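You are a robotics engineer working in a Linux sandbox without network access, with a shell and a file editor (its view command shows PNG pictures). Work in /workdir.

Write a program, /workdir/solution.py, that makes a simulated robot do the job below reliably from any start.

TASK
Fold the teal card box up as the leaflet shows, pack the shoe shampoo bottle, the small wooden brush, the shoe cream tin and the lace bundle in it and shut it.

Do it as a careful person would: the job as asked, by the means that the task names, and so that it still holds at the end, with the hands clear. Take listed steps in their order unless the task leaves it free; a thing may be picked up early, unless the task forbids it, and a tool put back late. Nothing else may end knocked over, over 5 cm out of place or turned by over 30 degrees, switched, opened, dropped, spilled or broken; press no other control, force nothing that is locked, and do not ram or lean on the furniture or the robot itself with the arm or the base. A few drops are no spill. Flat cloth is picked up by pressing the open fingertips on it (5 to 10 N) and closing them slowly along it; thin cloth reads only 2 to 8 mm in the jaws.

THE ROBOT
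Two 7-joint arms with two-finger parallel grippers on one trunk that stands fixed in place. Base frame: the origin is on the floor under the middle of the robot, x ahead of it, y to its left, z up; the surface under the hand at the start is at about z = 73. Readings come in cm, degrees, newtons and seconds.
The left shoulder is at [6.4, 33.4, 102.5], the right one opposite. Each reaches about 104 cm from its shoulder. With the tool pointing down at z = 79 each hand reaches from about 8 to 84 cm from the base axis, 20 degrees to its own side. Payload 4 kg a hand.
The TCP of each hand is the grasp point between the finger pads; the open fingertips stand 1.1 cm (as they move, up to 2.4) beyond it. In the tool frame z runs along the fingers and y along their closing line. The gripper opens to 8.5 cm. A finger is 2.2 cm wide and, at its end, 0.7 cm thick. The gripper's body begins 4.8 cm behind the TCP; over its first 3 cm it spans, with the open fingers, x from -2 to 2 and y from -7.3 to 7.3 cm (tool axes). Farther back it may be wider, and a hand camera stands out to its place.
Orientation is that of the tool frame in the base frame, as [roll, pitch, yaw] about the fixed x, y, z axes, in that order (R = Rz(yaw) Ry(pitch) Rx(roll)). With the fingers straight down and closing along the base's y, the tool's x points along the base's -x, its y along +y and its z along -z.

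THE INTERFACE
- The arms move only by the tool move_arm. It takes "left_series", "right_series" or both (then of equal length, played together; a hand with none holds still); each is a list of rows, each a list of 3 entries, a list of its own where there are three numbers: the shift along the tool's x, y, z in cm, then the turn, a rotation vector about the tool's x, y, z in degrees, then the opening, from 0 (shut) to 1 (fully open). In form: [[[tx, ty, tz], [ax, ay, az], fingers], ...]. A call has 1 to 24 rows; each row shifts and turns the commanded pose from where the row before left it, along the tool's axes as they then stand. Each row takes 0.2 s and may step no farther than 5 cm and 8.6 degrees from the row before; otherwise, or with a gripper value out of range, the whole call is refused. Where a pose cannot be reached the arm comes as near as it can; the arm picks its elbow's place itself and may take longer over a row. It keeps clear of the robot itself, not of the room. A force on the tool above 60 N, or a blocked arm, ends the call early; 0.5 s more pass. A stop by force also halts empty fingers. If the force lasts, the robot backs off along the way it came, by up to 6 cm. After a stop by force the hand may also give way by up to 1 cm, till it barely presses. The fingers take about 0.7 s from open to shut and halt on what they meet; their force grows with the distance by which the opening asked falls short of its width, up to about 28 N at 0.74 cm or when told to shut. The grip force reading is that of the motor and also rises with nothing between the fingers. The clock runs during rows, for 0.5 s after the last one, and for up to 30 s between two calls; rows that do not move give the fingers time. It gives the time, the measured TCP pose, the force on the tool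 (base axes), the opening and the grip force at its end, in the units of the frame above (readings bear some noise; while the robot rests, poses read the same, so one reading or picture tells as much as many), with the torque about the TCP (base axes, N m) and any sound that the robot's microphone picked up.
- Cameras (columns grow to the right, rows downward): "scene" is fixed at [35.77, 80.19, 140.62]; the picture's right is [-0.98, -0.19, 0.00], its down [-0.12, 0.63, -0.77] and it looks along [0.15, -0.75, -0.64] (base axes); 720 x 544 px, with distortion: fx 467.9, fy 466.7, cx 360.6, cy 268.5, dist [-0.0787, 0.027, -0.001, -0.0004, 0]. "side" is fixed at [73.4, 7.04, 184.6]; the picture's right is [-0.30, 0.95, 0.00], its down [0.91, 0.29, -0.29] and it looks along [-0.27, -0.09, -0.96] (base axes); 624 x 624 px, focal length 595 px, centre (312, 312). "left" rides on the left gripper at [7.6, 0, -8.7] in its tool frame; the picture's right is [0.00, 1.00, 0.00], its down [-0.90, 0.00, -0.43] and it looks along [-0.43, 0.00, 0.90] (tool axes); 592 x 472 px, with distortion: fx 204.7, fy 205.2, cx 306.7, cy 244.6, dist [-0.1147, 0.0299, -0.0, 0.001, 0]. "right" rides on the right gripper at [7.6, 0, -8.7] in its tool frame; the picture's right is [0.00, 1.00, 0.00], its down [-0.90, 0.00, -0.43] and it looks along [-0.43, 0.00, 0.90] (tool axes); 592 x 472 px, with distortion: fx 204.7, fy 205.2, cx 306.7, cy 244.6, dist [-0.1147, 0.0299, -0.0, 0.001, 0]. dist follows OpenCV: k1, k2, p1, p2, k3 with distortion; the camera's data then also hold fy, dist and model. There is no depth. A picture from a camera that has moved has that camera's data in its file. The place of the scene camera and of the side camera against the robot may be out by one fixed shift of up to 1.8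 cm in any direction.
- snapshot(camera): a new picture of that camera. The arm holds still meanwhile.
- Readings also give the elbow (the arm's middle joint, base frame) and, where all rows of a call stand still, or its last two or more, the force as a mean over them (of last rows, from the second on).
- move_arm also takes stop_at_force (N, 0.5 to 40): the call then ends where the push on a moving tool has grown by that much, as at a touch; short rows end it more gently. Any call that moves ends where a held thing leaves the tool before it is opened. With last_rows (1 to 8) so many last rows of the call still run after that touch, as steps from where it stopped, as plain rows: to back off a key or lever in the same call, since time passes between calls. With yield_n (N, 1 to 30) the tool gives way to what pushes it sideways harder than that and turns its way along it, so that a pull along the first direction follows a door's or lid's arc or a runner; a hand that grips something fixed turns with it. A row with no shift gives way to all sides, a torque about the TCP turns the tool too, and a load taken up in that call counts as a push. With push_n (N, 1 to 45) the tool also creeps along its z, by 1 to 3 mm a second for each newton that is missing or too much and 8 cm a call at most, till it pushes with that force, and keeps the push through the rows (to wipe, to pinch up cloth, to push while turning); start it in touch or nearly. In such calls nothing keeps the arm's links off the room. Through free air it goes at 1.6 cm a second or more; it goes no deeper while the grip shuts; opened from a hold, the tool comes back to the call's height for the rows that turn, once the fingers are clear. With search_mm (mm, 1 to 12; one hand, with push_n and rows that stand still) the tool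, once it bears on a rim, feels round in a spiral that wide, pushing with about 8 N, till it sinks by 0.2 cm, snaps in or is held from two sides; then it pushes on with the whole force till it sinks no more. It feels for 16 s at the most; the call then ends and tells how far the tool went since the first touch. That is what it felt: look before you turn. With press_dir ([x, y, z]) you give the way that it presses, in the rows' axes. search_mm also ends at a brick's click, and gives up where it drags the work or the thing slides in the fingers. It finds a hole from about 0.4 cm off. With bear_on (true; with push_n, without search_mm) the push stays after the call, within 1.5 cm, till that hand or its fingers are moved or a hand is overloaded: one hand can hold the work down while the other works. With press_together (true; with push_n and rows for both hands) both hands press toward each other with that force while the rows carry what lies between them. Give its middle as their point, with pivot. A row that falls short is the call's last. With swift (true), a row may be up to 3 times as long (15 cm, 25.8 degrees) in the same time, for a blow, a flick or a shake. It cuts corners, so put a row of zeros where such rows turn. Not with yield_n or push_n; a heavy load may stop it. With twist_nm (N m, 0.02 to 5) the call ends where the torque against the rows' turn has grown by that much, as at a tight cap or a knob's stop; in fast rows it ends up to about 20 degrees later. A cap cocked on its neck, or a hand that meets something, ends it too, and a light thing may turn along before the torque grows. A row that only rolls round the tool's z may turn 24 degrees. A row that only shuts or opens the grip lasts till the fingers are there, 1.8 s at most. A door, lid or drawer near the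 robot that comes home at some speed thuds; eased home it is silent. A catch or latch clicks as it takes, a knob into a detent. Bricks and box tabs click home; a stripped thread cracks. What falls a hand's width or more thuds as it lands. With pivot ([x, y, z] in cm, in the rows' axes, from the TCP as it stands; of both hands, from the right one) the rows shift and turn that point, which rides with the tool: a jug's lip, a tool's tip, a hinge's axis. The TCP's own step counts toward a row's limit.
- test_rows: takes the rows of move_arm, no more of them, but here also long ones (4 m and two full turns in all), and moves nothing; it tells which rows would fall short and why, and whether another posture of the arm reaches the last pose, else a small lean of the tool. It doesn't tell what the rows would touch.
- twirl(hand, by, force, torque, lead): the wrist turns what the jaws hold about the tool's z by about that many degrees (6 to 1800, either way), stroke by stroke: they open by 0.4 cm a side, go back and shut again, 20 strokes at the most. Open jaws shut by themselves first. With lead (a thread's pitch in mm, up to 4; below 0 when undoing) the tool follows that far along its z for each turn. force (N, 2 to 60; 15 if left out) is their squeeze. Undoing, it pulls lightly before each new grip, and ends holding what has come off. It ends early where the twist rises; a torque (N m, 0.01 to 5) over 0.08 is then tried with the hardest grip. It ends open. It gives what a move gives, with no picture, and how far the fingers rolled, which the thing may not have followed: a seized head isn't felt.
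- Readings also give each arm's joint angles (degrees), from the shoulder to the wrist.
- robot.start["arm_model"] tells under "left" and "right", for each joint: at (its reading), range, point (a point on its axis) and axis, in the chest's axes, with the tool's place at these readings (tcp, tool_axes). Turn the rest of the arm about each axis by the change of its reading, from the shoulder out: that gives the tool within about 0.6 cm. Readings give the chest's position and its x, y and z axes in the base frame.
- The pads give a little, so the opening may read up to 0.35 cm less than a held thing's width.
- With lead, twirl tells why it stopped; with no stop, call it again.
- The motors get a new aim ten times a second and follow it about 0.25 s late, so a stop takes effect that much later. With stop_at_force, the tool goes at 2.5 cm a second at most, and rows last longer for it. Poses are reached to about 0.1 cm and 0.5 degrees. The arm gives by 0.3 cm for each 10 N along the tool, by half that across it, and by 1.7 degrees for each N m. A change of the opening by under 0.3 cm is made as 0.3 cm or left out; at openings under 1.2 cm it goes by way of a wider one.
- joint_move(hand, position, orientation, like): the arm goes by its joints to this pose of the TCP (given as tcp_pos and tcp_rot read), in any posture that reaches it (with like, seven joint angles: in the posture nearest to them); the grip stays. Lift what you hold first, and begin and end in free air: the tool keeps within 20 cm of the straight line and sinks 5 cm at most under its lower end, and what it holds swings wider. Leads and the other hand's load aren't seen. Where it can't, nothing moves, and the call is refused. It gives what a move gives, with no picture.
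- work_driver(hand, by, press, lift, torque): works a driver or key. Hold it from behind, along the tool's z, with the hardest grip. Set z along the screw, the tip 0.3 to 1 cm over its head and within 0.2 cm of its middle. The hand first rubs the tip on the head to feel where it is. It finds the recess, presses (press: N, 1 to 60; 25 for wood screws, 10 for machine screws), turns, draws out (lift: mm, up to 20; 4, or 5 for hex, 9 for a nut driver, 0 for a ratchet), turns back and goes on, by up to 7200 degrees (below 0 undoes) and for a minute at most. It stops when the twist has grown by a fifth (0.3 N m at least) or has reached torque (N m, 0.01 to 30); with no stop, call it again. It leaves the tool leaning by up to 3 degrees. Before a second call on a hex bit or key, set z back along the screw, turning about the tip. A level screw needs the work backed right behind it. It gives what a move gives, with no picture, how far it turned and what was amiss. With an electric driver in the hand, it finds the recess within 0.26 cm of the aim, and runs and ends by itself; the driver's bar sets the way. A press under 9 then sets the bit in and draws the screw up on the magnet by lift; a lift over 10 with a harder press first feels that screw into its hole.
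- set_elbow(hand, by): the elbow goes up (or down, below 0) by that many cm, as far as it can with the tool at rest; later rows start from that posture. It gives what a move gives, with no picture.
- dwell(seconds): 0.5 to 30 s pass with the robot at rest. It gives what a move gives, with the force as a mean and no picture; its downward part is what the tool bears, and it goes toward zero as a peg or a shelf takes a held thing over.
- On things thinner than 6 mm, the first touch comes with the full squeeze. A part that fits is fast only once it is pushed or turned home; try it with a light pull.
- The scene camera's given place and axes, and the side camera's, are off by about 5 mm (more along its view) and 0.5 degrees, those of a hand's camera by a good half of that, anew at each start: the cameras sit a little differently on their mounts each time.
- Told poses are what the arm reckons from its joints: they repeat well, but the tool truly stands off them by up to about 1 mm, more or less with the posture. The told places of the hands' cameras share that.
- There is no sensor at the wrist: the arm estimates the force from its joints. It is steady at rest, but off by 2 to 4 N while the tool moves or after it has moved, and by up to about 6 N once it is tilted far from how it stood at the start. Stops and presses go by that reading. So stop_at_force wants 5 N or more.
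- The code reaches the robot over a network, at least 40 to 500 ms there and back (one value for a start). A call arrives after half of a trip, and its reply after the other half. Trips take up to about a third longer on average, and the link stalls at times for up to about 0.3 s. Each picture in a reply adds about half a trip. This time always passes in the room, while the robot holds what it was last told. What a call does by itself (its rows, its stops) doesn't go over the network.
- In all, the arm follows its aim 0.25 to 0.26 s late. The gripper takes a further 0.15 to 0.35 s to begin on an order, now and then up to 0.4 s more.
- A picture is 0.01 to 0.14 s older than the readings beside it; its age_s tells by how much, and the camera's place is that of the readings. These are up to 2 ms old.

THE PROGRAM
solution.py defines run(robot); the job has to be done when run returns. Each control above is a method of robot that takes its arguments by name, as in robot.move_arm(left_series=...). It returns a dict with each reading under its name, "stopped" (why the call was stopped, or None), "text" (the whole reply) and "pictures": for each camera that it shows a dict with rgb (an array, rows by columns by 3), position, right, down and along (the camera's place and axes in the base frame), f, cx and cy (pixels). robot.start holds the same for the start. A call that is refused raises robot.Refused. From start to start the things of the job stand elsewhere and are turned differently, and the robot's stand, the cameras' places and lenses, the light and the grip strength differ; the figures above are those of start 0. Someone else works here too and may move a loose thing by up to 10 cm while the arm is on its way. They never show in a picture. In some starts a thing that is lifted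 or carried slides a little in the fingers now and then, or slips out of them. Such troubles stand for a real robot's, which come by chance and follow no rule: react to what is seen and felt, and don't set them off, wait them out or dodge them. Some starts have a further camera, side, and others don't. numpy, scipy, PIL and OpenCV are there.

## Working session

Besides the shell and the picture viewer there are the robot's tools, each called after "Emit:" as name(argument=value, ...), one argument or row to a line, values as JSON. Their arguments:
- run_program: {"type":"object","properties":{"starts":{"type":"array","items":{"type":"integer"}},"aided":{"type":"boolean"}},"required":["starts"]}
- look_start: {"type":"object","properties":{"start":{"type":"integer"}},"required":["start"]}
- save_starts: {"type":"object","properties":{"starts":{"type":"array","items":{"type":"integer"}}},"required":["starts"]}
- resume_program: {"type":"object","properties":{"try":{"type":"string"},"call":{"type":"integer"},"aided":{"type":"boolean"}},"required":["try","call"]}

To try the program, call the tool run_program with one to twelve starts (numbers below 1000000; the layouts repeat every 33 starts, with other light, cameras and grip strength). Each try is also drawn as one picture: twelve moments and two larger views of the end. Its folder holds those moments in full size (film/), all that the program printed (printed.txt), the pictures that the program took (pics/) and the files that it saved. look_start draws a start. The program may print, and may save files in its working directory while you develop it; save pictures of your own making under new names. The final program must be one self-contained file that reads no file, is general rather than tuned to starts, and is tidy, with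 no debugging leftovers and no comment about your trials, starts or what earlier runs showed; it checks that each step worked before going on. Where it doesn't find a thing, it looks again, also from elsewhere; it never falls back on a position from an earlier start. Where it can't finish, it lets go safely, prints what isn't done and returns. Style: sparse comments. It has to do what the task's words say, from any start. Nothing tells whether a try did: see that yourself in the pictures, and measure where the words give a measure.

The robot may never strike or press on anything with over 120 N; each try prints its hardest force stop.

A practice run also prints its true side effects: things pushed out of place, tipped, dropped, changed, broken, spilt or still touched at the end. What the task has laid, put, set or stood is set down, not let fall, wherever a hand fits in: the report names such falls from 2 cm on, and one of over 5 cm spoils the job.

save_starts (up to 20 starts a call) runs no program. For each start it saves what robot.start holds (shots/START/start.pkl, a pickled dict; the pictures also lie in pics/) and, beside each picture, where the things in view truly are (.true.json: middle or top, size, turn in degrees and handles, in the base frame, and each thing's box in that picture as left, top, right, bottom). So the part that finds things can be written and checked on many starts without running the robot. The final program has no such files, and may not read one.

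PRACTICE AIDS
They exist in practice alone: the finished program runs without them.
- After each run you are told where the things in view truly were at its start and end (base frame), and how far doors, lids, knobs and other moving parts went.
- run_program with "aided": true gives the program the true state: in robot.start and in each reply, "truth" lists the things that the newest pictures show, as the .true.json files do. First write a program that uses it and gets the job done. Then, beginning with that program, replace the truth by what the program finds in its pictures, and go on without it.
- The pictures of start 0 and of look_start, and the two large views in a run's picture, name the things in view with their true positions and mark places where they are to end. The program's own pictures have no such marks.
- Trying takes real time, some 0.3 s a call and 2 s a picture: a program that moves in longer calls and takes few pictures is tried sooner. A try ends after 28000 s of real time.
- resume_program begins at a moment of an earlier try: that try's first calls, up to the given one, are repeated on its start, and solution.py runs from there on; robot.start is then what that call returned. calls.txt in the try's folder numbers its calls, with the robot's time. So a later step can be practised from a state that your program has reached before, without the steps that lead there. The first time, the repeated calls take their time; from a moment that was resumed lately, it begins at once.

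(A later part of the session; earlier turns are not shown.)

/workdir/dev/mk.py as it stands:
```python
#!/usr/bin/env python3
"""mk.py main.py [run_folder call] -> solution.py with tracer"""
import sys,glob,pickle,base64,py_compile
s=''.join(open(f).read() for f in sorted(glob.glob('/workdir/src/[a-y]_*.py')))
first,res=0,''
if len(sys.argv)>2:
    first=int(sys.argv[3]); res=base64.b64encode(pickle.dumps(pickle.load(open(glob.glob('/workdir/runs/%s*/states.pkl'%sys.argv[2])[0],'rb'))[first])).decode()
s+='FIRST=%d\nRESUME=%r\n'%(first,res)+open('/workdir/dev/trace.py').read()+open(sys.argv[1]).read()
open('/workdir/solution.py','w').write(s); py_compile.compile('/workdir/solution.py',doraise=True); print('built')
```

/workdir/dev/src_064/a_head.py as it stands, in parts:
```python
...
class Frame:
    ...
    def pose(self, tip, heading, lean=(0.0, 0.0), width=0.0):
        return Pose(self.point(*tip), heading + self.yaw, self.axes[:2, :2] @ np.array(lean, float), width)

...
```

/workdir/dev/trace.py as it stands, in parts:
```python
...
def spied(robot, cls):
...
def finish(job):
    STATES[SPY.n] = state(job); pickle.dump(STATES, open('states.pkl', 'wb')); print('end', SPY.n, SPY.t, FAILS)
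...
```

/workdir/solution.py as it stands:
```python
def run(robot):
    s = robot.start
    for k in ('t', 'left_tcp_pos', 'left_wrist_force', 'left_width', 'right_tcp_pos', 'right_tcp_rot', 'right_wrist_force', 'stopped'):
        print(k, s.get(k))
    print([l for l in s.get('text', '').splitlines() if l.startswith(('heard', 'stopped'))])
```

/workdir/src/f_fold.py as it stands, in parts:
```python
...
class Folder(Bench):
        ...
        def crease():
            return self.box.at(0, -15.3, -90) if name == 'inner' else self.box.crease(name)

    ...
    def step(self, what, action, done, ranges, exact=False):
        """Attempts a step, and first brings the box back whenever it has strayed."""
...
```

Emit:
resume_program(
  try="064_start217",
  call=195,
)

```text
start 217: the program ran to its end; ended at 344 s after 0 calls; force stops 0; side effects: care box front is still touched; care box roll is still touched; care box inner is still touched; picture: runs/068_start217/film.png
truly, at the start (base frame, cm): teal card box middle [61.6, 23.5, 73.1], turned 155.0 degrees; shoe shampoo bottle middle [62.3, -20.8, 74.4], turned 11.0 degrees; teal card box inside top [61.5, 23.4, 73.3], turned 155.0 degrees; small wooden brush middle [63.4, -27.3, 74.5], turned 6.0 degrees; shoe cream tin middle [64.5, -34.2, 74.4], turned 9.0 degrees; lace bundle middle [65.5, -41.0, 74.3], turned 13.0 degrees; teal card box back wall middle [56.6, 12.6, 73.1], turned to -0.0 degrees (shut 90.0, open 0.0); teal card box lid middle [51.8, 2.1, 73.1], turned to 0.0 degrees (shut 90.0, open 0.0); cream goods tray middle [63.9, -30.7, 73.6], turned 9.0 degrees; teal card box lid flap middle [47.2, -8.0, 73.1], turned to -0.0 degrees (shut 90.0, open 0.0); teal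 card box right back ear middle [44.9, 18.3, 73.1], turned to 0.0 degrees (shut 90.0, open 0.0); teal card box right lid wing middle [40.7, 6.7, 73.1], turned to 0.0 degrees (shut 90.0, open 0.0); teal card box left back ear middle [68.6, 7.4, 73.1], turned to 0.0 degrees (shut 90.0, open 0.0); teal card box left lid wing middle [62.5, -3.2, 73.1], turned to 0.0 degrees (shut 90.0, open 0.0); teal card box right side middle [49.7, 29.0, 73.1], turned to 0.0 degrees (shut 90.0, open 0.0); teal card box left side middle [73.5, 18.1, 73.1], turned to 0.0 degrees (shut 90.0, open 0.0)
truly, at the end (base frame, cm): teal card box middle [51.8, 23.9, 73.2], turned 177.0 degrees; shoe shampoo bottle middle [62.3, -20.8, 74.4], turned 11.0 degrees; teal card box inside top [51.8, 23.7, 73.4], turned 177.0 degrees; small wooden brush middle [63.4, -27.3, 74.5], turned 6.0 degrees; shoe cream tin middle [64.5, -34.2, 74.4], turned 9.0 degrees; lace bundle middle [65.5, -41.0, 74.3], turned 13.0 degrees; teal card box inner wall middle [52.2, 32.0, 76.3], turned to 99.3 degrees (shut 90.0, open 0.0); teal card box front wall middle [52.3, 33.1, 76.1], turned to 89.3 degrees (shut 90.0, open 0.0); teal card box wall top middle [52.3, 32.8, 79.1], turned to 73.1 degrees (shut 90.0, open 0.0); teal card box left front ear middle [59.5, 32.4, 76.1], turned to 89.6 degrees (shut 90.0, open 0.0); teal card box right front ear middle [45.0, 33.1, 76.1], turned to 89.6 degrees (shut 90.0, open 0.0); teal card box right side middle [41.6, 24.4, 76.1], turned to 88.3 degrees (shut 90.0, open 0.0); teal card box left side middle [62.1, 23.4, 76.1], turned to 88.3 degrees (shut 90.0, open 0.0); teal card box right back ear middle [44.1, 15.1, 76.3], turned to 83.7 degrees (shut 90.0, open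 0.0); teal card box left back ear middle [58.7, 14.4, 76.3], turned to 83.6 degrees (shut 90.0, open 0.0); teal card box back wall middle [51.3, 11.8, 73.3], turned to -0.6 degrees (shut 90.0, open 0.0)
truly, parts that move: teal card box back wall turns from 90 (shut) to 0 (open) degrees: -0 at the start, -2.1 to 0.3 on the way, -0.6 at the end; teal card box lid turns from 90 (shut) to 0 (open) degrees: 0 at the start, 0 to 0.3 on the way, 0 at the end; teal card box lid flap turns from 90 (shut) to 0 (open) degrees: -0 at the start, -0 to -0 on the way, 0 at the end; teal card box right back ear turns from 90 (shut) to 0 (open) degrees: 0 at the start, -43 to 150.4 on the way, 83.7 at the end; teal card box right lid wing turns from 90 (shut) to 0 (open) degrees: 0 at the start, 0 to 0.1 on the way, 0.1 at the end; teal card box left back ear turns from 90 (shut) to 0 (open) degrees: 0 at the start, -47.9 to 149.7 on the way, 83.6 at the end; teal card box left lid wing turns from 90 (shut) to 0 (open) degrees: 0 at the start, 0 to 0 on the way, 0 at the end; teal card box right side turns from 90 (shut) to 0 (open) degrees: 0 at the start, -0.2 to 150.5 on the way, 88.3 at the end
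t 344.0
left_tcp_pos [54.09, 32.34, 77.15]
left_wrist_force [0.2, 3.8, 0.4]
left_width 1.56
right_tcp_pos [45.7, 31.62, 81.43]
right_tcp_rot [-156.9, -20.4, -6.6]
right_wrist_force [-3.1, -8.8, 32.0]
stopped None
[]
```

```bash
cd /workdir && for r in runs/05[12]_* runs/050_*; do echo $r; grep -A9 "roll_front:[0-9]* .*" $r/trace.txt | grep " hold:" | tail -5 | cut -c1-150; done 2>/dev/null | head -90
```

```text
runs/051_start66
132 285 hold:864 l(-0.0 3.0 0.45|-4 2 23|w0.0)
133 287 hold:864 l(-0.0 3.0 0.46|-4 2 29|w0.0)
160 345 hold:861 l(-5.0 -8.6 7.55|-0 1 0|w0.0)
161 347 hold:864 l(-4.9 -8.6 6.45|-6 5 32|w0.0) RS=88 WT=72 IW=100
163 350 hold:864 l(-4.9 -8.5 6.44|-4 8 34|w0.0)
runs/051_start70
139 306 hold:864 l(-0.1 2.9 0.43|-8 4 21|w0.0)
140 307 hold:864 l(-0.1 2.9 0.43|-10 5 33|w0.0)
166 366 hold:861 l(-5.0 -8.6 7.71|-2 0 -1|w0.0)
168 370 hold:864 l(-4.8 -8.6 6.52|-7 6 31|w0.0) WT=72 IW=102 BW=-2 [55.1 18.9 73.4 y0 t2]
169 371 hold:864 l(-4.8 -8.6 6.52|-3 5 30|w0.0)
runs/051_start76
133 263 hold:864 r(-0.1 2.9 0.42|8 8 33|w0.0)
160 317 hold:861 r(5.0 -8.7 7.55|1 -3 1|w0.0)
161 319 hold:864 r(5.0 -8.9 6.66|5 4 21|w0.0) WT=47 IW=123 BW=-2 [50.1 18.6 73.4 y-179 t2]
163 322 hold:864 r(5.0 -8.7 6.40|1 2 29|w0.0) WT=73 IW=99 BW=-0 [50.1 18.7 73.2 y-180 t0]
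164 323 hold:864 r(4.9 -8.8 6.38|3 5 34|w0.0)
runs/051_start78
169 311 hold:861 r(5.2 -8.5 7.74|1 -0 -0|w0.0)
170 313 hold:864 r(5.2 -8.8 6.79|4 8 17|w0.0) WT=48 BW=-2
171 315 hold:864 r(5.2 -8.5 6.54|0 4 24|w0.0) WT=70 IW=110 BW=-0
173 318 hold:864 r(5.3 -7.9 3.02|-0 1 -0|w0.0) LS=89 RS=89 WT=84 IW=95 [51.9 20.1 73.2 y170 t0]
174 320 hold:864 r(5.2 -8.3 3.00|1 2 -1|w0.0)
runs/051_start87
runs/051_start94
144 282 hold:864 r(-0.0 2.9 0.44|8 6 33|w0.0)
171 337 hold:861 r(5.0 -8.7 7.59|1 0 2|w0.0)
172 339 hold:864 r(5.0 -8.9 6.69|4 7 23|w0.0) WT=48 IW=122 BW=-2 [49.9 18.8 73.4 y179 t2]
173 340 hold:864 r(5.0 -8.8 6.44|2 6 28|w0.0) WT=69 IW=103
174 341 hold:864 r(5.0 -8.8 6.40|3 7 34|w0.0) WT=73 IW=99
runs/052_start153
156 303 hold:868 r(-0.0 2.8 0.47|8 7 29|w0.0)
184 363 hold:865 r(5.1 -8.6 7.50|1 -0 -1|w0.0)
185 365 hold:868 r(5.0 -8.9 6.85|6 5 20|w0.0)
186 367 hold:868 r(5.0 -8.9 6.85|3 6 27|w0.0)
187 368 hold:868 r(5.0 -8.9 6.81|2 5 30|w0.0)
runs/052_start73
143 279 hold:868 l(0.0 3.1 0.46|-5 3 30|w0.0)
169 331 hold:865 l(-5.0 -8.5 7.71|-0 -1 1|w0.0)
170 333 hold:868 l(-5.0 -8.5 6.60|-6 5 33|w0.0)
171 334 hold:868 l(-5.0 -8.5 6.60|-1 4 30|w0.0)
172 335 hold:868 l(-5.0 -8.5 6.60|-1 5 34|w0.0)
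runs/052_start75
185 352 hold:865 l(-5.2 -8.4 7.61|-2 1 2|w0.0)
187 355 hold:868 l(-5.0 -8.4 5.59|-2 6 14|w0.0)
188 357 hold:868 l(-5.0 -8.4 5.49|-9 8 42|w0.0)
189 358 hold:868 l(-4.9 -8.4 5.50|-1 6 31|w0.0)
190 359 hold:868 l(-4.9 -8.4 5.49|-3 8 37|w0.0)
runs/052_start77
215 380 hold:865 r(5.0 -8.6 7.60|-1 -1 2|w0.0)
216 382 hold:868 r(5.0 -8.9 6.79|2 5 18|w0.0)
217 383 hold:868 r(5.0 -8.7 6.49|0 6 25|w0.0)
218 385 hold:868 r(5.0 -8.7 6.48|0 4 29|w0.0)
219 386 hold:868 r(5.0 -8.7 6.48|-0 5 30|w0.0)
runs/052_start80
133 276 hold:868 l(-0.2 3.0 0.43|-9 2 35|w0.0)
159 330 hold:865 l(-5.0 -8.5 7.54|-2 -1 2|w0.0)
161 334 hold:868 l(-4.8 -8.4 5.64|-2 4 13|w0.0)
162 335 hold:868 l(-4.8 -8.4 5.56|-10 7 40|w0.0)
163 336 hold:868 l(-4.8 -8.4 5.55|-1 4 32|w0.0)
runs/052_start82
146 299 hold:868 r(0.0 2.8 0.39|10 11 34|w0.0)
173 356 hold:865 r(5.1 -8.6 7.54|1 2 2|w0.0)
174 358 hold:868 r(5.0 -8.9 6.68|5 10 22|w0.0)
175 360 hold:868 r(5.0 -8.7 6.55|1 7 28|w0.0)
176 361 hold:868 r(5.0 -8.7 6.42|3 10 34|w0.0)
runs/050_start38
135 259 hold:863 r(-0.1 2.8 0.51|7 12 34|w0.0)
162 311 hold:860 r(5.0 -8.6 7.54|0 2 2|w0.0)
163 312 hold:863 r(4.9 -8.9 6.72|6 8 20|w0.0) WT=48 IW=122 BW=-2 [49.7 22.8 73.4 y179 t2]
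164 314 hold:863 r(4.9 -9.2 6.68|5 12 31|w0.0) WT=52 IW=121 [49.7 22.9 73.8 y179 t4]
165 314 hold:863 r(4.9 -9.2 6.49|6 12 34|w0.0) WT=71 IW=104
runs/050_start39
205 372 hold:860 r(5.0 -8.6 7.40|1 -1 0|w0.0)
206 373 hold:863 r(5.0 -8.9 6.72|4 5 18|w0.0) BW=-2 [53.0 27.2 73.4 y169 t2]
207 374 hold:863 r(5.0 -9.2 6.64|5 9 27|w0.0) WT=59 IW=116 [53.0 27.2 73.9 y169 t5]
208 375 hold:863 r(5.0 -9.4 6.47|4 6 28|w0.0) WT=76 IW=104 [52.5 27.0 74.5 y166 t8]
209 376 hold:863 r(5.0 -9.5 6.42|4 8 32|w0.0) WT=81 IW=100
runs/050_start41
141 257 hold:860 l(-0.1 2.9 1.83|-2 2 0|w0.0)
142 259 hold:863 l(-0.1 2.9 0.45|-6 5 20|w0.0)
143 260 hold:863 l(-0.1 2.9 0.45|-9 6 33|w0.0)
169 309 hold:860 l(-5.2 -8.6 7.62|-0 1 0|w0.0)
170 310 hold:863 l(-5.0 -8.7 6.68|-9 5 31|w0.0) WT=72 IW=101
runs/050_start60
147 302 hold:863 r(-0.0 2.9 0.38|7 8 31|w0.0)
174 358 hold:860 r(5.0 -8.6 7.61|-2 1 1|w0.0)
175 359 hold:863 r(4.9 -9.0 6.70|4 8 20|w0.0) BW=-2 [55.5 17.7 73.4 y-180 t2]
176 361 hold:863 r(4.9 -9.2 6.74|5 8 30|w0.0) WT=51 [55.5 17.7 73.8 y-180 t4]
```

```bash
cd /workdir; for r in runs/05[012]_*; do echo "$r: $(awk '/== lock the front wall/{f=1} /== (move the box|fold a lid)/{f=0} f' $r/trace.txt | grep -A12 "hold:86[0-9] .*(-\?[45]\.[0-9] -8" | grep "click\|hold:\|roll_front" | sed 's/^[0-9]* [0-9]* //; s/hold:[0-9]* //; s/roll_front:[0-9]* /rf/; s/\[.*//' | sed -n 2,9p | tr '\n' ';' | cut -c1-420)"; done
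```

```text
runs/050_start38: r(4.9 -8.9 6.72|6 8 20|w0.0) WT=48 IW=122 BW=-2 ;r(4.9 -9.2 6.68|5 12 31|w0.0) WT=52 IW=121 ;r(4.9 -9.2 6.49|6 12 34|w0.0) WT=71 IW=104;rfl(-2.2 -9.2 1.83|-1 -7 -1|w1.5);rfl(-2.2 -9.2 1.84|-1 -8 -0|w1.0) IW=110 ;  ! heard: click, click;rfl(-2.2 -9.2 1.86|-2 -6 -2|w1.4) LS=89 WT=84 IW=96 ;rfr(10.9 42.5 21.92|1 2 -0|w0.0) elb;
runs/050_start39: r(4.6 -8.7 6.51|4 5 18|w0.0) WT=48 BW=-2;r(4.6 -8.8 6.37|7 7 26|w0.0) WT=61 IW=112 ;r(4.6 -8.5 3.46|1 3 -0|w0.0) WT=55 IW=119 BW=-0 ;r(4.9 -8.6 2.89|-1 -1 0|w0.0) ;r(5.0 -8.6 7.40|1 -1 0|w0.0);r(5.0 -8.9 6.72|4 5 18|w0.0) BW=-2 ;r(5.0 -9.2 6.64|5 9 27|w0.0) WT=59 IW=116 ;r(5.0 -9.4 6.47|4 6 28|w0.0) WT=76 IW=104 ;
runs/050_start41: l(-5.0 -8.7 6.68|-9 5 31|w0.0) WT=72 IW=101;rfr(2.0 -8.7 1.79|-0 -3 1|w1.5) elb;rfr(2.1 -8.9 1.81|0 -4 1|w0.9) elb;  ! heard: click, click;rfr(2.0 -8.9 1.83|-0 -0 1|w1.3) elb;rfl(-10.3 36.0 21.94|-2 1 1|w0.0) BW=-0 ;rfr(1.9 -8.6 1.90|0 -1 1|w6.5) elb;rfr(-0.1 -6.0 15.01|-0 0 0|w0.0) elb;
runs/050_start60: r(4.9 -9.0 6.70|4 8 20|w0.0) BW=-2 ;r(4.9 -9.2 6.74|5 8 30|w0.0) WT=51 ;r(4.9 -9.4 6.69|5 9 33|w0.0) WT=53 IW=121;  ! heard: click, click;rfl(-2.1 -9.1 1.86|-4 -6 -3|w1.2) WT=82 IW=98 ;rfr(8.8 37.5 22.00|-1 0 1|w0.0) elb;rfl(-2.0 -8.7 1.95|-0 1 -1|w6.5);rfl(-0.0 -6.1 15.04|0 1 -1|w0.0);
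runs/051_start66: l(-4.9 -8.6 6.45|-6 5 32|w0.0) RS=88 WT=72 IW=100;l(-4.9 -8.5 6.44|-4 8 34|w0.0);rfr(2.0 -8.8 1.89|1 -2 -1|w1.5);rfr(2.1 -9.0 1.87|0 -5 0|w1.0) IW=108;  ! heard: click, click;rfr(2.0 -9.1 1.90|-0 -1 -1|w1.4) WT=89 IW=90 ;rfl(-14.0 34.3 21.85|-1 -0 -1|w0.0);rfr(2.0 -8.8 1.83|-0 1 0|w6.5);
runs/051_start70: l(-4.8 -8.6 6.52|-7 6 31|w0.0) WT=72 IW=102 BW=-2 ;l(-4.8 -8.6 6.52|-3 5 30|w0.0);rfr(2.0 -8.8 1.86|-2 -0 2|w1.4) BW=-0 ;rfr(2.0 -9.0 1.86|-1 -0 -1|w0.9) IW=109;  ! heard: click, click;rfr(2.0 -8.8 1.84|1 1 -0|w1.3) LS=89 WT=84 IW=96;rfl(-11.4 32.8 21.94|-1 1 -1|w0.0) ;rfr(2.1 -8.8 1.85|-2 2 1|w6.5);
runs/051_start76: r(5.0 -8.9 6.66|5 4 21|w0.0) WT=47 IW=123 BW=-2 ;r(5.0 -8.7 6.40|1 2 29|w0.0) WT=73 IW=99 BW=-0 ;r(4.9 -8.8 6.38|3 5 34|w0.0);rfl(-2.1 -8.9 1.89|-3 -3 0|w1.6);rfl(-2.1 -9.1 1.88|-3 -6 0|w1.1) WT=70 IW=109;rfl(-2.0 -9.0 1.90|-2 -5 -0|w1.4);rfl(-2.0 -9.0 1.90|-2 -5 0|w1.4) ;rfl(-2.0 -9.2 1.90|-1 -7 0|w1.0) WT=71;
runs/051_start78: r(5.2 -8.8 6.79|4 8 17|w0.0) WT=48 BW=-2;r(5.2 -8.5 6.54|0 4 24|w0.0) WT=70 IW=110 BW=-0;  ! heard: click, click;r(5.3 -7.9 3.02|-0 1 -0|w0.0) LS=89 RS=89 WT=84 IW=95 ;r(5.2 -8.3 3.00|1 2 -1|w0.0);
runs/051_start87: 
runs/051_start94: r(5.0 -8.9 6.69|4 7 23|w0.0) WT=48 IW=122 BW=-2 ;r(5.0 -8.8 6.44|2 6 28|w0.0) WT=69 IW=103;r(5.0 -8.8 6.40|3 7 34|w0.0) WT=73 IW=99;rfl(-2.1 -9.0 1.82|-1 -4 -0|w1.6) BW=-0 ;rfl(-2.1 -9.2 1.81|-2 -6 0|w1.0) WT=71 IW=109;  ! heard: click, click;rfl(-2.1 -9.2 1.77|-1 1 -1|w1.3) LS=89 RS=89 WT=84 IW=96 BW=-2 ;rfr(10.9 38.4 21.94|1 -0 -1|w0.0) BW=-0 ;
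runs/052_start153: r(5.0 -8.9 6.85|6 5 20|w0.0);r(5.0 -8.9 6.85|3 6 27|w0.0);r(5.0 -8.9 6.81|2 5 30|w0.0);rfl(-2.0 -8.7 1.74|1 -3 -1|w1.2);rfl(-2.0 -8.8 1.74|1 -4 -1|w0.9);  ! heard: click, click;rfl(-2.0 -8.8 1.74|2 0 2|w1.3);rfr(11.0 44.2 21.84|1 -1 -0|w0.0);
runs/052_start73: l(-5.0 -8.5 6.60|-6 5 33|w0.0);l(-5.0 -8.5 6.60|-1 4 30|w0.0);l(-5.0 -8.5 6.60|-1 5 34|w0.0);rfr(2.1 -8.5 1.92|2 -1 0|w1.6);rfr(2.1 -8.7 1.90|0 -4 -0|w0.9);  ! heard: click, click;rfr(2.0 -8.7 1.93|0 0 0|w1.3);rfl(-7.4 35.7 22.05|-0 -2 -0|w0.0);
runs/052_start75: l(-5.0 -8.4 5.59|-2 6 14|w0.0);l(-5.0 -8.4 5.49|-9 8 42|w0.0);l(-4.9 -8.4 5.50|-1 6 31|w0.0);l(-4.9 -8.4 5.49|-3 8 37|w0.0);rfr(2.2 -9.0 1.76|1 -0 1|w1.6);rfr(2.1 -9.0 1.76|1 -1 1|w1.5);rfr(2.1 -9.1 1.77|-2 -1 -0|w1.5);rfr(2.1 -9.1 1.77|-2 -2 0|w1.4);
runs/052_start77: r(5.0 -8.9 6.79|2 5 18|w0.0);r(5.0 -8.7 6.49|0 6 25|w0.0);r(5.0 -8.7 6.48|0 4 29|w0.0);r(5.0 -8.7 6.48|-0 5 30|w0.0);rfl(-2.0 -8.8 1.86|-1 -3 0|w1.7);rfl(-2.0 -9.1 1.85|-1 -7 -0|w1.0);  ! heard: click, click;rfl(-2.0 -9.0 1.85|-0 -1 -1|w1.3);
runs/052_start80: l(-4.8 -8.4 5.64|-2 4 13|w0.0);l(-4.8 -8.4 5.56|-10 7 40|w0.0);l(-4.8 -8.4 5.55|-1 4 32|w0.0);rfr(2.1 -9.0 1.79|0 -5 -1|w1.5);rfr(2.1 -9.2 1.78|1 -6 -1|w1.0);  ! heard: click, click;rfr(2.1 -9.2 1.79|-1 -1 -1|w1.2);rfl(-8.7 36.0 22.03|-1 -2 1|w0.0);
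runs/052_start82: r(5.0 -8.9 6.68|5 10 22|w0.0);r(5.0 -8.7 6.55|1 7 28|w0.0);r(5.0 -8.7 6.42|3 10 34|w0.0);rfl(-2.0 -8.8 1.84|0 -4 0|w1.5);rfl(-2.0 -9.0 1.84|-1 -5 0|w1.0);  ! heard: click, click;rfl(-2.0 -9.0 1.88|1 0 0|w1.4);rfr(4.0 37.9 21.91|0 1 1|w0.0);
```

```bash
cd /workdir
cat > dev/m4.py <<'EOF'


def run(robot):
    job = spied(robot, Packer)
    try:
        job.step('lock the front wall', job.roll_front, lambda: job.box.folds['front'] > 82 and job.arms.clicks >= 2, {'front': (0, 90), 'inner': (0, 120)})
    except (Trouble, Enough) as e:
        print('GAVE UP', e)
    finish(job)
EOF
cat > dev/ridge.sh <<'EOF'
#!/bin/bash
# ridge.sh RUN R
cd /workdir; c=$(grep "== lock the front wall 0" runs/$1/trace.txt | cut -d' ' -f1); python3 dev/mk.py dev/m4.py $1 $c
sed -i "s/ridge = crease.pose((-0.[0-9]*, /ridge = crease.pose(($2, /" solution.py; grep -n "ridge = " solution.py; echo call $c
EOF
cat > tools/latch.sh <<'EOF'
#!/bin/bash
cd /workdir; for r in runs/$1*; do awk '/== lock the front wall/{f=1} /== (move the box|fold a lid)/{f=0} f' $r/trace.txt | sed -n '/ hold:.*(-\?[45]\.[0-9] -[89]/,$p' | sed 's/^[0-9]* [0-9]* //' | cut -c1-130 | head -${2:-14}; done
EOF
chmod +x dev/ridge.sh tools/latch.sh; for r in 052_start75 052_start80 051_start78 052_start153 052_start73 052_start77; do grep "== lock the front wall 0" runs/$r/trace.txt; done; dev/ridge.sh 052_start75 -0.25
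```

```text
154 290 == lock the front wall 0 j3 [-18, -16]
128 267 == lock the front wall 0 j3 [-15, -34]
138 255 == lock the front wall 0 j3 [-25, -35]
150 292 == lock the front wall 0 j3 [-17, -10]
138 270 == lock the front wall 0 j3 [-16, -12]
180 315 == lock the front wall 0 j3 [-20, -16]
built
1221:        ridge = crease.pose((-0.25, -5 * sign, 6.1), heading, (-20, (spread - 35) * sign))
call 154
```

Emit:
resume_program(
  try="052_start75",
  call=154,
  aided=true,
)

```text
start 75: the program ran to its end; ended at 378 s after 44 calls; force stops 0; side effects: none; picture: runs/069_start75/film.png
truly, at the start (base frame, cm): teal card box middle [60.5, 29.4, 73.1], turned 32.0 degrees; shoe shampoo bottle middle [69.5, -38.1, 74.4], turned -152.0 degrees; teal card box inside top [60.4, 29.6, 73.3], turned 32.0 degrees; small wooden brush middle [66.5, -32.2, 74.5], turned -157.0 degrees; shoe cream tin middle [63.5, -25.9, 74.4], turned -154.0 degrees; lace bundle middle [60.5, -19.7, 74.3], turned -150.0 degrees; teal card box left side middle [49.4, 22.5, 73.1], turned to 0.0 degrees (shut 90.0, open 0.0); teal card box left front ear middle [55.6, 12.6, 73.1], turned to -0.0 degrees (shut 90.0, open 0.0); teal card box left back ear middle [43.2, 32.6, 73.1], turned to 0.0 degrees (shut 90.0, open 0.0); teal card box front wall middle [66.8, 19.2, 73.1], turned to -0.0 degrees (shut 90.0, open 0.0); teal card box back wall middle [54.1, 39.7, 73.1], turned to -0.0 degrees (shut 90.0, open 0.0); teal card box wall top middle [68.5, 16.4, 73.1], turned to 0.0 degrees (shut 90.0, open 0.0); teal card box inner wall middle [70.2, 13.7, 73.1], turned to 0.0 degrees (shut 90.0, open 0.0); teal card box left lid wing middle [37.7, 43.5, 73.1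], turned to 0.0 degrees (shut 90.0, open 0.0); teal card box right side middle [71.6, 36.3, 73.1], turned to -0.0 degrees (shut 90.0, open 0.0); teal card box right front ear middle [77.8, 26.3, 73.1], turned to -0.0 degrees (shut 90.0, open 0.0)
truly, at the end (base frame, cm): teal card box middle [52.1, 16.2, 73.2], turned 0.0 degrees; shoe shampoo bottle middle [69.5, -38.1, 74.4], turned -152.0 degrees; teal card box inside top [52.1, 16.4, 73.3], turned 0.0 degrees; small wooden brush middle [66.5, -32.2, 74.5], turned -157.0 degrees; shoe cream tin middle [63.5, -25.9, 74.4], turned -154.0 degrees; lace bundle middle [60.5, -19.7, 74.3], turned -150.0 degrees; teal card box wall top middle [52.1, 7.3, 79.0], turned to 84.0 degrees (shut 90.0, open 0.0); teal card box inner wall middle [52.1, 7.7, 76.2], turned to 95.2 degrees (shut 90.0, open 0.0); teal card box front wall middle [52.1, 7.0, 76.1], turned to 89.5 degrees (shut 90.0, open 0.0); teal card box left front ear middle [44.8, 7.4, 76.1], turned to 89.6 degrees (shut 90.0, open 0.0); teal card box right front ear middle [59.4, 7.3, 76.1], turned to 89.6 degrees (shut 90.0, open 0.0); teal card box left side middle [41.9, 16.2, 76.1], turned to 88.9 degrees (shut 90.0, open 0.0); teal card box right side middle [62.3, 16.2, 76.1], turned to 88.9 degrees (shut 90.0, open 0.0); teal card box left back ear middle [44.9, 25.3, 76.1], turned to 84.0 degrees (shut 90.0, open 0.0); teal card box right back ear middle [59.4, 25.3, 76.1], turned to 83.3 degrees (shut 90.0, open 0.0); teal card box back wall middle [52.1, 28.3, 73.2], turned to -0.1 degrees (shut 90.0, open 0.0)
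truly, parts that move: teal card box left side turns from 90 (shut) to 0 (open) degrees: 0 at the start, -0.1 to 151 on the way, 88.9 at the end; teal card box left front ear turns from 90 (shut) to 0 (open) degrees: -0 at the start, -44.9 to 151.5 on the way, 89.6 at the end; teal card box left back ear turns from 90 (shut) to 0 (open) degrees: 0 at the start, -44.8 to 149.9 on the way, 84 at the end; teal card box front wall turns from 90 (shut) to 0 (open) degrees: -0 at the start, -0.8 to 90.4 on the way, 89.5 at the end; teal card box back wall turns from 90 (shut) to 0 (open) degrees: -0 at the start, -2.5 to 0.2 on the way, -0.1 at the end; teal card box wall top turns from 90 (shut) to 0 (open) degrees: 0 at the start, -0.8 to 84 on the way, 84 at the end; teal card box inner wall turns from 90 (shut) to 0 (open) degrees: 0 at the start, 0 to 132.7 on the way, 95.2 at the end; teal card box left lid wing turns from 90 (shut) to 0 (open) degrees: 0 at the start, 0 to 0 on the way, 0 at the end
end 198 378.0 []
```

```bash
cd /workdir && tools/latch.sh 069; dev/ridge.sh 051_start78 -0.25
```

```text
hold:914 l(-5.2 -8.8 7.67|-2 1 2|w0.0)
hold:917 l(-5.1 -8.8 6.70|-8 6 32|w0.0) WT=63 IW=109 BW=-2
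hold:917 l(-5.1 -8.8 6.59|-2 6 32|w0.0) WT=73 IW=100
hold:917 l(-5.1 -8.8 6.59|-3 7 38|w0.0)
roll_front:1226 r(2.1 -8.6 1.75|-2 -3 0|w1.6)
roll_front:1226 r(2.1 -8.8 1.72|-3 -5 1|w1.1) WT=70 IW=108
roll_front:1226 r(2.1 -8.9 1.76|-1 -1 -0|w1.3) [52.4 16.1 73.5 y0 t2]
roll_front:1226 r(2.1 -8.9 1.76|-1 -1 -0|w1.3)
roll_front:1226 r(2.1 -8.9 1.75|-3 -2 3|w1.0) WT=71
  ! heard: click, click
roll_front:1226 r(2.1 -8.9 1.73|-1 1 1|w1.4) WT=84 IW=95
roll_front:1227 l(-5.6 35.7 22.02|-2 1 0|w0.0) [52.1 16.0 73.2 y0 t0]
roll_front:1228 r(2.1 -8.5 1.77|-1 1 1|w6.5)
roll_front:1229 r(0.1 -6.0 14.87|-1 0 -0|w0.0)
built
1221:        ridge = crease.pose((-0.25, -5 * sign, 6.1), heading, (-20, (spread - 35) * sign))
call 138
```

Emit:
resume_program(
  try="051_start78",
  call=138,
  aided=true,
)

```text
start 78: the program ran to its end; ended at 329 s after 41 calls; force stops 0; side effects: none; picture: runs/070_start78/film.png
truly, at the start (base frame, cm): teal card box middle [58.8, 26.9, 73.1], turned 155.0 degrees; shoe shampoo bottle middle [55.3, -27.9, 74.4], turned 90.0 degrees; teal card box inside top [58.8, 26.8, 73.3], turned 155.0 degrees; small wooden brush middle [61.9, -28.0, 74.5], turned 85.0 degrees; shoe cream tin middle [68.9, -28.2, 74.4], turned 88.0 degrees; lace bundle middle [75.8, -28.5, 74.3], turned 92.0 degrees; cream goods tray middle [65.3, -28.1, 73.6], turned 88.0 degrees; teal card box back wall middle [53.7, 16.0, 73.1], turned to -0.0 degrees (shut 90.0, open 0.0); teal card box lid middle [48.8, 5.5, 73.1], turned to 0.0 degrees (shut 90.0, open 0.0); teal card box left back ear middle [65.7, 10.7, 73.1], turned to 0.0 degrees (shut 90.0, open 0.0); teal card box left lid wing middle [59.5, 0.1, 73.1], turned to 0.0 degrees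 (shut 90.0, open 0.0); teal card box right lid wing middle [37.8, 10.3, 73.1], turned to 0.0 degrees (shut 90.0, open 0.0); teal card box right back ear middle [42.0, 21.8, 73.1], turned to 0.0 degrees (shut 90.0, open 0.0); teal card box lid flap middle [44.1, -4.5, 73.1], turned to 0.0 degrees (shut 90.0, open 0.0); teal card box left side middle [70.7, 21.4, 73.1], turned to 0.0 degrees (shut 90.0, open 0.0); teal card box right side middle [47.0, 32.4, 73.1], turned to 0.0 degrees (shut 90.0, open 0.0)
truly, at the end (base frame, cm): teal card box middle [52.7, 19.8, 73.2], turned 176.0 degrees; shoe shampoo bottle middle [55.3, -27.9, 74.4], turned 90.0 degrees; teal card box inside top [52.7, 19.6, 73.3], turned 176.0 degrees; small wooden brush middle [61.9, -28.0, 74.5], turned 85.0 degrees; shoe cream tin middle [68.9, -28.2, 74.4], turned 88.0 degrees; lace bundle middle [75.8, -28.5, 74.3], turned 92.0 degrees; teal card box wall top middle [53.3, 28.6, 79.0], turned to 81.7 degrees (shut 90.0, open 0.0); teal card box inner wall middle [53.3, 28.2, 76.2], turned to 97.5 degrees (shut 90.0, open 0.0); teal card box front wall middle [53.4, 28.9, 76.1], turned to 89.6 degrees (shut 90.0, open 0.0); teal card box right front ear middle [46.1, 29.2, 76.1], turned to 89.6 degrees (shut 90.0, open 0.0); teal card box left front ear middle [60.6, 28.0, 76.1], turned to 89.6 degrees (shut 90.0, open 0.0); teal card box right side middle [42.5, 20.6, 76.1], turned to 88.8 degrees (shut 90.0, open 0.0); teal card box left side middle [62.9, 19.0, 76.1], turned to 88.8 degrees (shut 90.0, open 0.0); teal card box right back ear middle [44.7, 11.2, 76.1], turned to 83.5 degrees (shut 90.0, open 0.0); teal card box left back ear middle [59.2, 10.2, 76.1], turned to 84.5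 degrees (shut 90.0, open 0.0); teal card box lid flap middle [50.0, -14.8, 73.2], turned to 0.0 degrees (shut 90.0, open 0.0)
truly, parts that move: teal card box back wall turns from 90 (shut) to 0 (open) degrees: -0 at the start, -2.3 to 0.4 on the way, -0 at the end; teal card box lid turns from 90 (shut) to 0 (open) degrees: 0 at the start, 0 to 1 on the way, 0.1 at the end; teal card box left back ear turns from 90 (shut) to 0 (open) degrees: 0 at the start, -37.2 to 150.2 on the way, 84.5 at the end; teal card box left lid wing turns from 90 (shut) to 0 (open) degrees: 0 at the start, 0 to 0.1 on the way, 0.1 at the end; teal card box right lid wing turns from 90 (shut) to 0 (open) degrees: 0 at the start, 0 to 0.1 on the way, 0.1 at the end; teal card box right back ear turns from 90 (shut) to 0 (open) degrees: 0 at the start, -40.6 to 150.8 on the way, 83.5 at the end; teal card box lid flap turns from 90 (shut) to 0 (open) degrees: 0 at the start, 0 to 0 on the way, 0 at the end; teal card box left side turns from 90 (shut) to 0 (open) degrees: 0 at the start, 0 to 148.9 on the way, 88.8 at the end
end 179 329.2 []
```

```bash
cd /workdir && tools/latch.sh 070
```

```text
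hold:914 r(5.3 -8.9 7.70|1 1 -0|w0.0)
hold:917 r(5.2 -9.1 6.88|5 8 19|w0.0) WT=49 BW=-2 [52.9 20.0 73.4 y176 t2]
hold:917 r(5.2 -9.1 6.91|-1 6 29|w0.0) IW=120
hold:917 r(5.2 -9.1 6.88|2 7 32|w0.0) WT=54 IW=118
roll_front:1226 l(-1.9 -9.0 1.81|-2 -6 1|w1.4) LS=88 RS=88 WT=70 IW=105
roll_front:1226 l(-1.9 -9.1 1.82|-3 -7 1|w1.0) IW=110
  ! heard: click, click
roll_front:1226 l(-1.8 -9.2 1.85|-0 -2 0|w1.3) WT=82 IW=98
roll_front:1227 r(3.3 39.9 21.93|1 2 0|w0.0) BW=-0 [52.7 20.0 73.2 y176 t0]
roll_front:1228 l(-1.9 -8.7 1.86|-1 -1 1|w6.5)
roll_front:1229 l(0.2 -6.1 14.97|0 -2 -1|w0.0)
LOOK roll_front:1233 l seen 89 sh 0.75 wr 0.002 db 0.07 err -0.16 -0.02 -0.1 cpu0.1
```

```bash
cd /workdir && ls -d runs/0[67]* | tail -4 && grep -n "ridge = " src/f_fold.py && dev/ridge.sh 052_start80 0.05
```

```text
runs/067_start217
runs/068_start217
runs/069_start75
runs/070_start78
247:        ridge = crease.pose((-0.6, -5 * sign, 6.1), heading, (-20, (spread - 35) * sign))
built
1221:        ridge = crease.pose((0.05, -5 * sign, 6.1), heading, (-20, (spread - 35) * sign))
call 128
```

Emit:
resume_program(
  try="052_start80",
  call=128,
  aided=true,
)

```text
start 80: the program ran to its end; ended at 625 s after 183 calls; force stops 0; side effects: none; picture: runs/071_start80/film.png
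truly, at the start (base frame, cm): teal card box middle [61.2, 29.7, 73.1], turned -4.0 degrees; shoe shampoo bottle middle [62.6, -34.0, 74.4], turned 180.0 degrees; teal card box inside top [61.2, 29.8, 73.3], turned -4.0 degrees; small wooden brush middle [62.7, -27.4, 74.5], turned 175.0 degrees; shoe cream tin middle [63.0, -20.4, 74.4], turned 178.0 degrees; lace bundle middle [63.3, -13.5, 74.3], turned -178.0 degrees; teal card box left front ear middle [47.4, 18.8, 73.1], turned to -0.0 degrees (shut 90.0, open 0.0); teal card box front wall middle [60.4, 17.6, 73.1], turned to -0.0 degrees (shut 90.0, open 0.0); teal card box wall top middle [60.2, 14.4, 73.1], turned to -0.0 degrees (shut 90.0, open 0.0); teal card box inner wall middle [60.0, 11.2, 73.1], turned to 0.0 degrees (shut 90.0, open 0.0); teal card box left side middle [48.2, 30.5, 73.1], turned to 0.0 degrees (shut 90.0, open 0.0); cream goods tray middle [62.8, -24.0, 73.6], turned 178.0 degrees; teal card box right front ear middle [73.5, 17.1, 73.1], turned to -0.0 degrees (shut 90.0, open 0.0); teal card box left back ear middle [48.9, 42.2, 73.1], turned to 0.0 degrees (shut 90.0, open 0.0); teal card box right side middle [74.3, 28.8, 73.1], turned to 0.0 degrees (shut 90.0, open 0.0); teal card box back wall middle [62.0, 41.7, 73.1], turned to -0.0 degrees (shut 90.0, open 0.0)
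truly, at the end (base frame, cm): teal card box middle [54.7, 17.6, 73.2], turned -3.0 degrees; shoe shampoo bottle middle [62.6, -34.0, 74.4], turned 180.0 degrees; teal card box inside top [54.7, 17.8, 73.3], turned -3.0 degrees; small wooden brush middle [62.7, -27.4, 74.5], turned 175.0 degrees; shoe cream tin middle [63.0, -20.4, 74.4], turned 178.0 degrees; lace bundle middle [63.3, -13.5, 74.3], turned -178.0 degrees; teal card box wall top middle [54.3, 8.8, 79.0], turned to 80.2 degrees (shut 90.0, open 0.0); teal card box inner wall middle [54.3, 9.2, 76.2], turned to 99.0 degrees (shut 90.0, open 0.0); teal card box front wall middle [54.3, 8.5, 76.1], turned to 89.6 degrees (shut 90.0, open 0.0); teal card box right front ear middle [61.6, 8.5, 76.1], turned to 89.6 degrees (shut 90.0, open 0.0); teal card box left front ear middle [47.0, 9.2, 76.1], turned to 89.6 degrees (shut 90.0, open 0.0); teal card box right side middle [64.9, 17.1, 76.1], turned to 88.8 degrees (shut 90.0, open 0.0); teal card box left side middle [44.5, 18.1, 76.1], turned to 88.8 degrees (shut 90.0, open 0.0); teal card box right back ear middle [62.5, 26.4, 76.1], turned to 84.5 degrees (shut 90.0, open 0.0); teal card box left back ear middle [47.9, 27.1, 76.1], turned to 84.4 degrees (shut 90.0, open 0.0); teal card box back wall middle [55.3, 29.7, 73.2], turned to -0.0 degrees (shut 90.0, open 0.0)
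truly, parts that move: teal card box left front ear turns from 90 (shut) to 0 (open) degrees: -0 at the start, -41.2 to 150.2 on the way, 89.6 at the end; teal card box front wall turns from 90 (shut) to 0 (open) degrees: -0 at the start, -1 to 90.5 on the way, 89.6 at the end; teal card box wall top turns from 90 (shut) to 0 (open) degrees: -0 at the start, -0.6 to 80.4 on the way, 80.2 at the end; teal card box inner wall turns from 90 (shut) to 0 (open) degrees: 0 at the start, 0 to 130.2 on the way, 99 at the end; teal card box left side turns from 90 (shut) to 0 (open) degrees: 0 at the start, -2.8 to 150 on the way, 88.8 at the end; teal card box right front ear turns from 90 (shut) to 0 (open) degrees: -0 at the start, -39.8 to 149.7 on the way, 89.6 at the end; teal card box left back ear turns from 90 (shut) to 0 (open) degrees: 0 at the start, -41.2 to 150.1 on the way, 84.4 at the end; teal card box right side turns from 90 (shut) to 0 (open) degrees: 0 at the start, 0 to 149.5 on the way, 88.8 at the end
lock the front wall: the tabs did not both click home
lock the front wall: the tabs did not both click home
lock the front wall: the tabs did not both click home
end 311 624.7 ['lock the front wall', 'lock the front wall', 'lock the front wall']
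```

```bash
cd /workdir && tools/latch.sh 071; dev/ridge.sh 052_start153 0.05
```

```text
hold:914 l(-5.1 -9.3 7.60|-1 1 2|w0.0)
  ! stopped in row 5 (right hand): the held thing left the tool; the commanded pose is now the measured one
hold:917 l(-4.8 -9.7 6.46|-4 -5 26|w0.0) WT=56 IW=116
hold:917 l(-4.8 -10.1 6.44|-6 6 37|w0.0) WT=63 IW=110 BW=-3 [55.0 15.8 73.6 y-2 t3]
hold:917 l(-4.8 -10.1 6.45|-1 6 35|w0.0)
roll_front:1226 r(2.0 -9.1 1.82|-3 -6 -0|w1.1) WT=65 IW=112
roll_front:1226 r(2.1 -9.1 1.83|-5 -6 -1|w0.9) IW=114 [55.0 15.8 73.3 y-1 t1]
roll_front:1226 r(2.1 -9.1 1.86|-3 -3 1|w1.3) WT=69 IW=107 [54.9 15.7 73.6 y-1 t3]
roll_front:1226 r(2.1 -9.1 1.85|-2 -3 1|w1.3)
roll_front:1226 r(2.1 -9.2 1.86|-2 -4 -1|w0.9) IW=110 [54.9 15.7 73.3 y-1 t1]
roll_front:1226 r(2.1 -9.1 1.86|-0 -3 -0|w1.4)
roll_front:1226 r(2.1 -9.1 1.86|-0 -3 -0|w1.4)
roll_front:1226 r(2.1 -9.2 1.80|-1 -4 -1|w1.0)
roll_front:1226 r(2.1 -9.1 1.84|-0 -2 -1|w1.4)
built
1221:        ridge = crease.pose((0.05, -5 * sign, 6.1), heading, (-20, (spread - 35) * sign))
call 150
```

Emit:
resume_program(
  try="052_start153",
  call=150,
  aided=true,
)

```text
start 153: the program ran to its end; ended at 485 s after 95 calls; force stops 0; side effects: none; picture: runs/072_start153/film.png
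truly, at the start (base frame, cm): teal card box middle [59.6, 27.2, 73.1], turned -157.0 degrees; shoe shampoo bottle middle [74.3, -21.8, 74.4], turned -80.0 degrees; teal card box inside top [59.7, 27.1, 73.3], turned -157.0 degrees; small wooden brush middle [67.7, -22.8, 74.5], turned -85.0 degrees; shoe cream tin middle [60.8, -23.7, 74.4], turned -82.0 degrees; lace bundle middle [54.0, -24.6, 74.3], turned -78.0 degrees; teal card box right side middle [47.6, 22.1, 73.1], turned to 0.0 degrees (shut 90.0, open 0.0); teal card box right back ear middle [52.3, 11.3, 73.1], turned to 0.0 degrees (shut 90.0, open 0.0); teal card box back wall middle [64.4, 16.1, 73.1], turned to -0.0 degrees (shut 90.0, open 0.0); teal card box right front ear middle [43.0, 32.9, 73.1], turned to -0.0 degrees (shut 90.0, open 0.0); teal card box right lid wing middle [58.1, 0.5, 73.1], turned to 0.0 degrees (shut 90.0, open 0.0); teal card box front wall middle [54.8, 38.3, 73.1], turned to -0.0 degrees (shut 90.0, open 0.0); cream goods tray middle [64.4, -23.2, 73.6], turned -82.0 degrees; teal card box lid middle [68.9, 5.5, 73.1], turned to 0.0 degrees (shut 90.0, open 0.0); teal card box wall top middle [53.5, 41.3, 73.1], turned to -0.0 degrees (shut 90.0, open 0.0); teal card box left side middle [71.6, 32.4, 73.1], turned to 0.0 degrees (shut 90.0, open 0.0)
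truly, at the end (base frame, cm): teal card box middle [56.4, 23.9, 73.2], turned -176.0 degrees; shoe shampoo bottle middle [74.3, -21.8, 74.4], turned -80.0 degrees; teal card box inside top [56.4, 23.8, 73.3], turned -176.0 degrees; small wooden brush middle [67.7, -22.8, 74.5], turned -85.0 degrees; shoe cream tin middle [60.8, -23.7, 74.4], turned -82.0 degrees; lace bundle middle [54.0, -24.6, 74.3], turned -78.0 degrees; teal card box wall top middle [55.8, 32.8, 79.0], turned to 79.1 degrees (shut 90.0, open 0.0); teal card box inner wall middle [55.8, 32.4, 76.2], turned to 100.1 degrees (shut 90.0, open 0.0); teal card box front wall middle [55.8, 33.1, 76.1], turned to 89.6 degrees (shut 90.0, open 0.0); teal card box right front ear middle [48.6, 32.3, 76.1], turned to 89.6 degrees (shut 90.0, open 0.0); teal card box left front ear middle [63.1, 33.2, 76.1], turned to 89.6 degrees (shut 90.0, open 0.0); teal card box right side middle [46.2, 23.3, 76.1], turned to 88.8 degrees (shut 90.0, open 0.0); teal card box left side middle [66.6, 24.6, 76.1], turned to 88.7 degrees (shut 90.0, open 0.0); teal card box right back ear middle [49.7, 14.4, 76.1], turned to 84.0 degrees (shut 90.0, open 0.0); teal card box left back ear middle [64.2, 15.3, 76.1], turned to 84.1 degrees (shut 90.0, open 0.0); teal card box back wall middle [57.2, 11.9, 73.2], turned to -0.0 degrees (shut 90.0, open 0.0)
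truly, parts that move: teal card box right side turns from 90 (shut) to 0 (open) degrees: 0 at the start, -0.6 to 150.5 on the way, 88.8 at the end; teal card box right back ear turns from 90 (shut) to 0 (open) degrees: 0 at the start, -43.7 to 151.4 on the way, 84 at the end; teal card box back wall turns from 90 (shut) to 0 (open) degrees: -0 at the start, -2.7 to 0.2 on the way, -0 at the end; teal card box right front ear turns from 90 (shut) to 0 (open) degrees: -0 at the start, -43.8 to 149.3 on the way, 89.6 at the end; teal card box right lid wing turns from 90 (shut) to 0 (open) degrees: 0 at the start, 0 to 0.1 on the way, 0 at the end; teal card box front wall turns from 90 (shut) to 0 (open) degrees: -0 at the start, -0 to 90.5 on the way, 89.6 at the end; teal card box lid turns from 90 (shut) to 0 (open) degrees: 0 at the start, 0 to 0.5 on the way, 0 at the end; teal card box wall top turns from 90 (shut) to 0 (open) degrees: -0 at the start, -0.1 to 80.5 on the way, 79.1 at the end
lock the front wall: the tabs did not both click home
end 245 484.2 ['lock the front wall']
```

```bash
cd /workdir && tools/latch.sh 072 18
```

```text
hold:914 r(5.2 -9.2 7.73|1 0 -1|w0.0)
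hold:917 r(5.1 -9.7 6.51|2 -1 13|w0.0) WT=48 IW=122
hold:917 r(5.1 -10.2 6.50|5 8 27|w0.0) WT=51 BW=-3 [56.2 24.6 73.8 y-178 t4]
hold:917 r(5.1 -10.0 6.53|2 6 29|w0.0) IW=119 [56.2 24.6 73.5 y-178 t2]
roll_front:1226 l(-2.0 -8.9 1.89|-1 -5 2|w1.3) WT=56
roll_front:1226 l(-2.0 -9.0 1.91|-0 -6 0|w0.9) WT=59
roll_front:1226 l(-2.0 -9.0 1.95|3 1 1|w1.4) WT=63 IW=112
roll_front:1226 l(-2.1 -9.1 1.89|3 -0 0|w1.2) lfe=90
roll_front:1226 l(-2.0 -9.1 1.91|-1 -1 -1|w0.9) IW=115
roll_front:1226 l(-2.0 -9.0 1.98|1 -0 2|w1.4) WT=66 IW=109
roll_front:1226 l(-2.0 -9.1 1.90|0 -1 1|w1.3) WT=69 IW=106
roll_front:1226 l(-2.0 -9.2 1.89|1 -3 0|w0.9) IW=110
roll_front:1226 l(-2.0 -9.1 1.84|1 -0 1|w1.3)
roll_front:1227 r(11.7 44.0 22.02|4 0 -1|w0.0) WT=64 BW=-0 [56.3 24.7 73.2 y-175 t0]
roll_front:1228 l(-2.0 -8.6 1.84|2 -0 1|w6.5) lfe=87 rfe=87 FW=58 WT=39 IW=72 [56.1 23.9 73.2 y-176 t0]
roll_front:1229 l(-0.0 -6.1 15.00|2 0 -0|w0.0) FW=52
withdraw:872 l(-0.1 -6.0 14.98|1 -0 -1|w0.0)
withdraw:872 l(-0.1 -6.0 21.96|-1 -2 0|w0.0)
```

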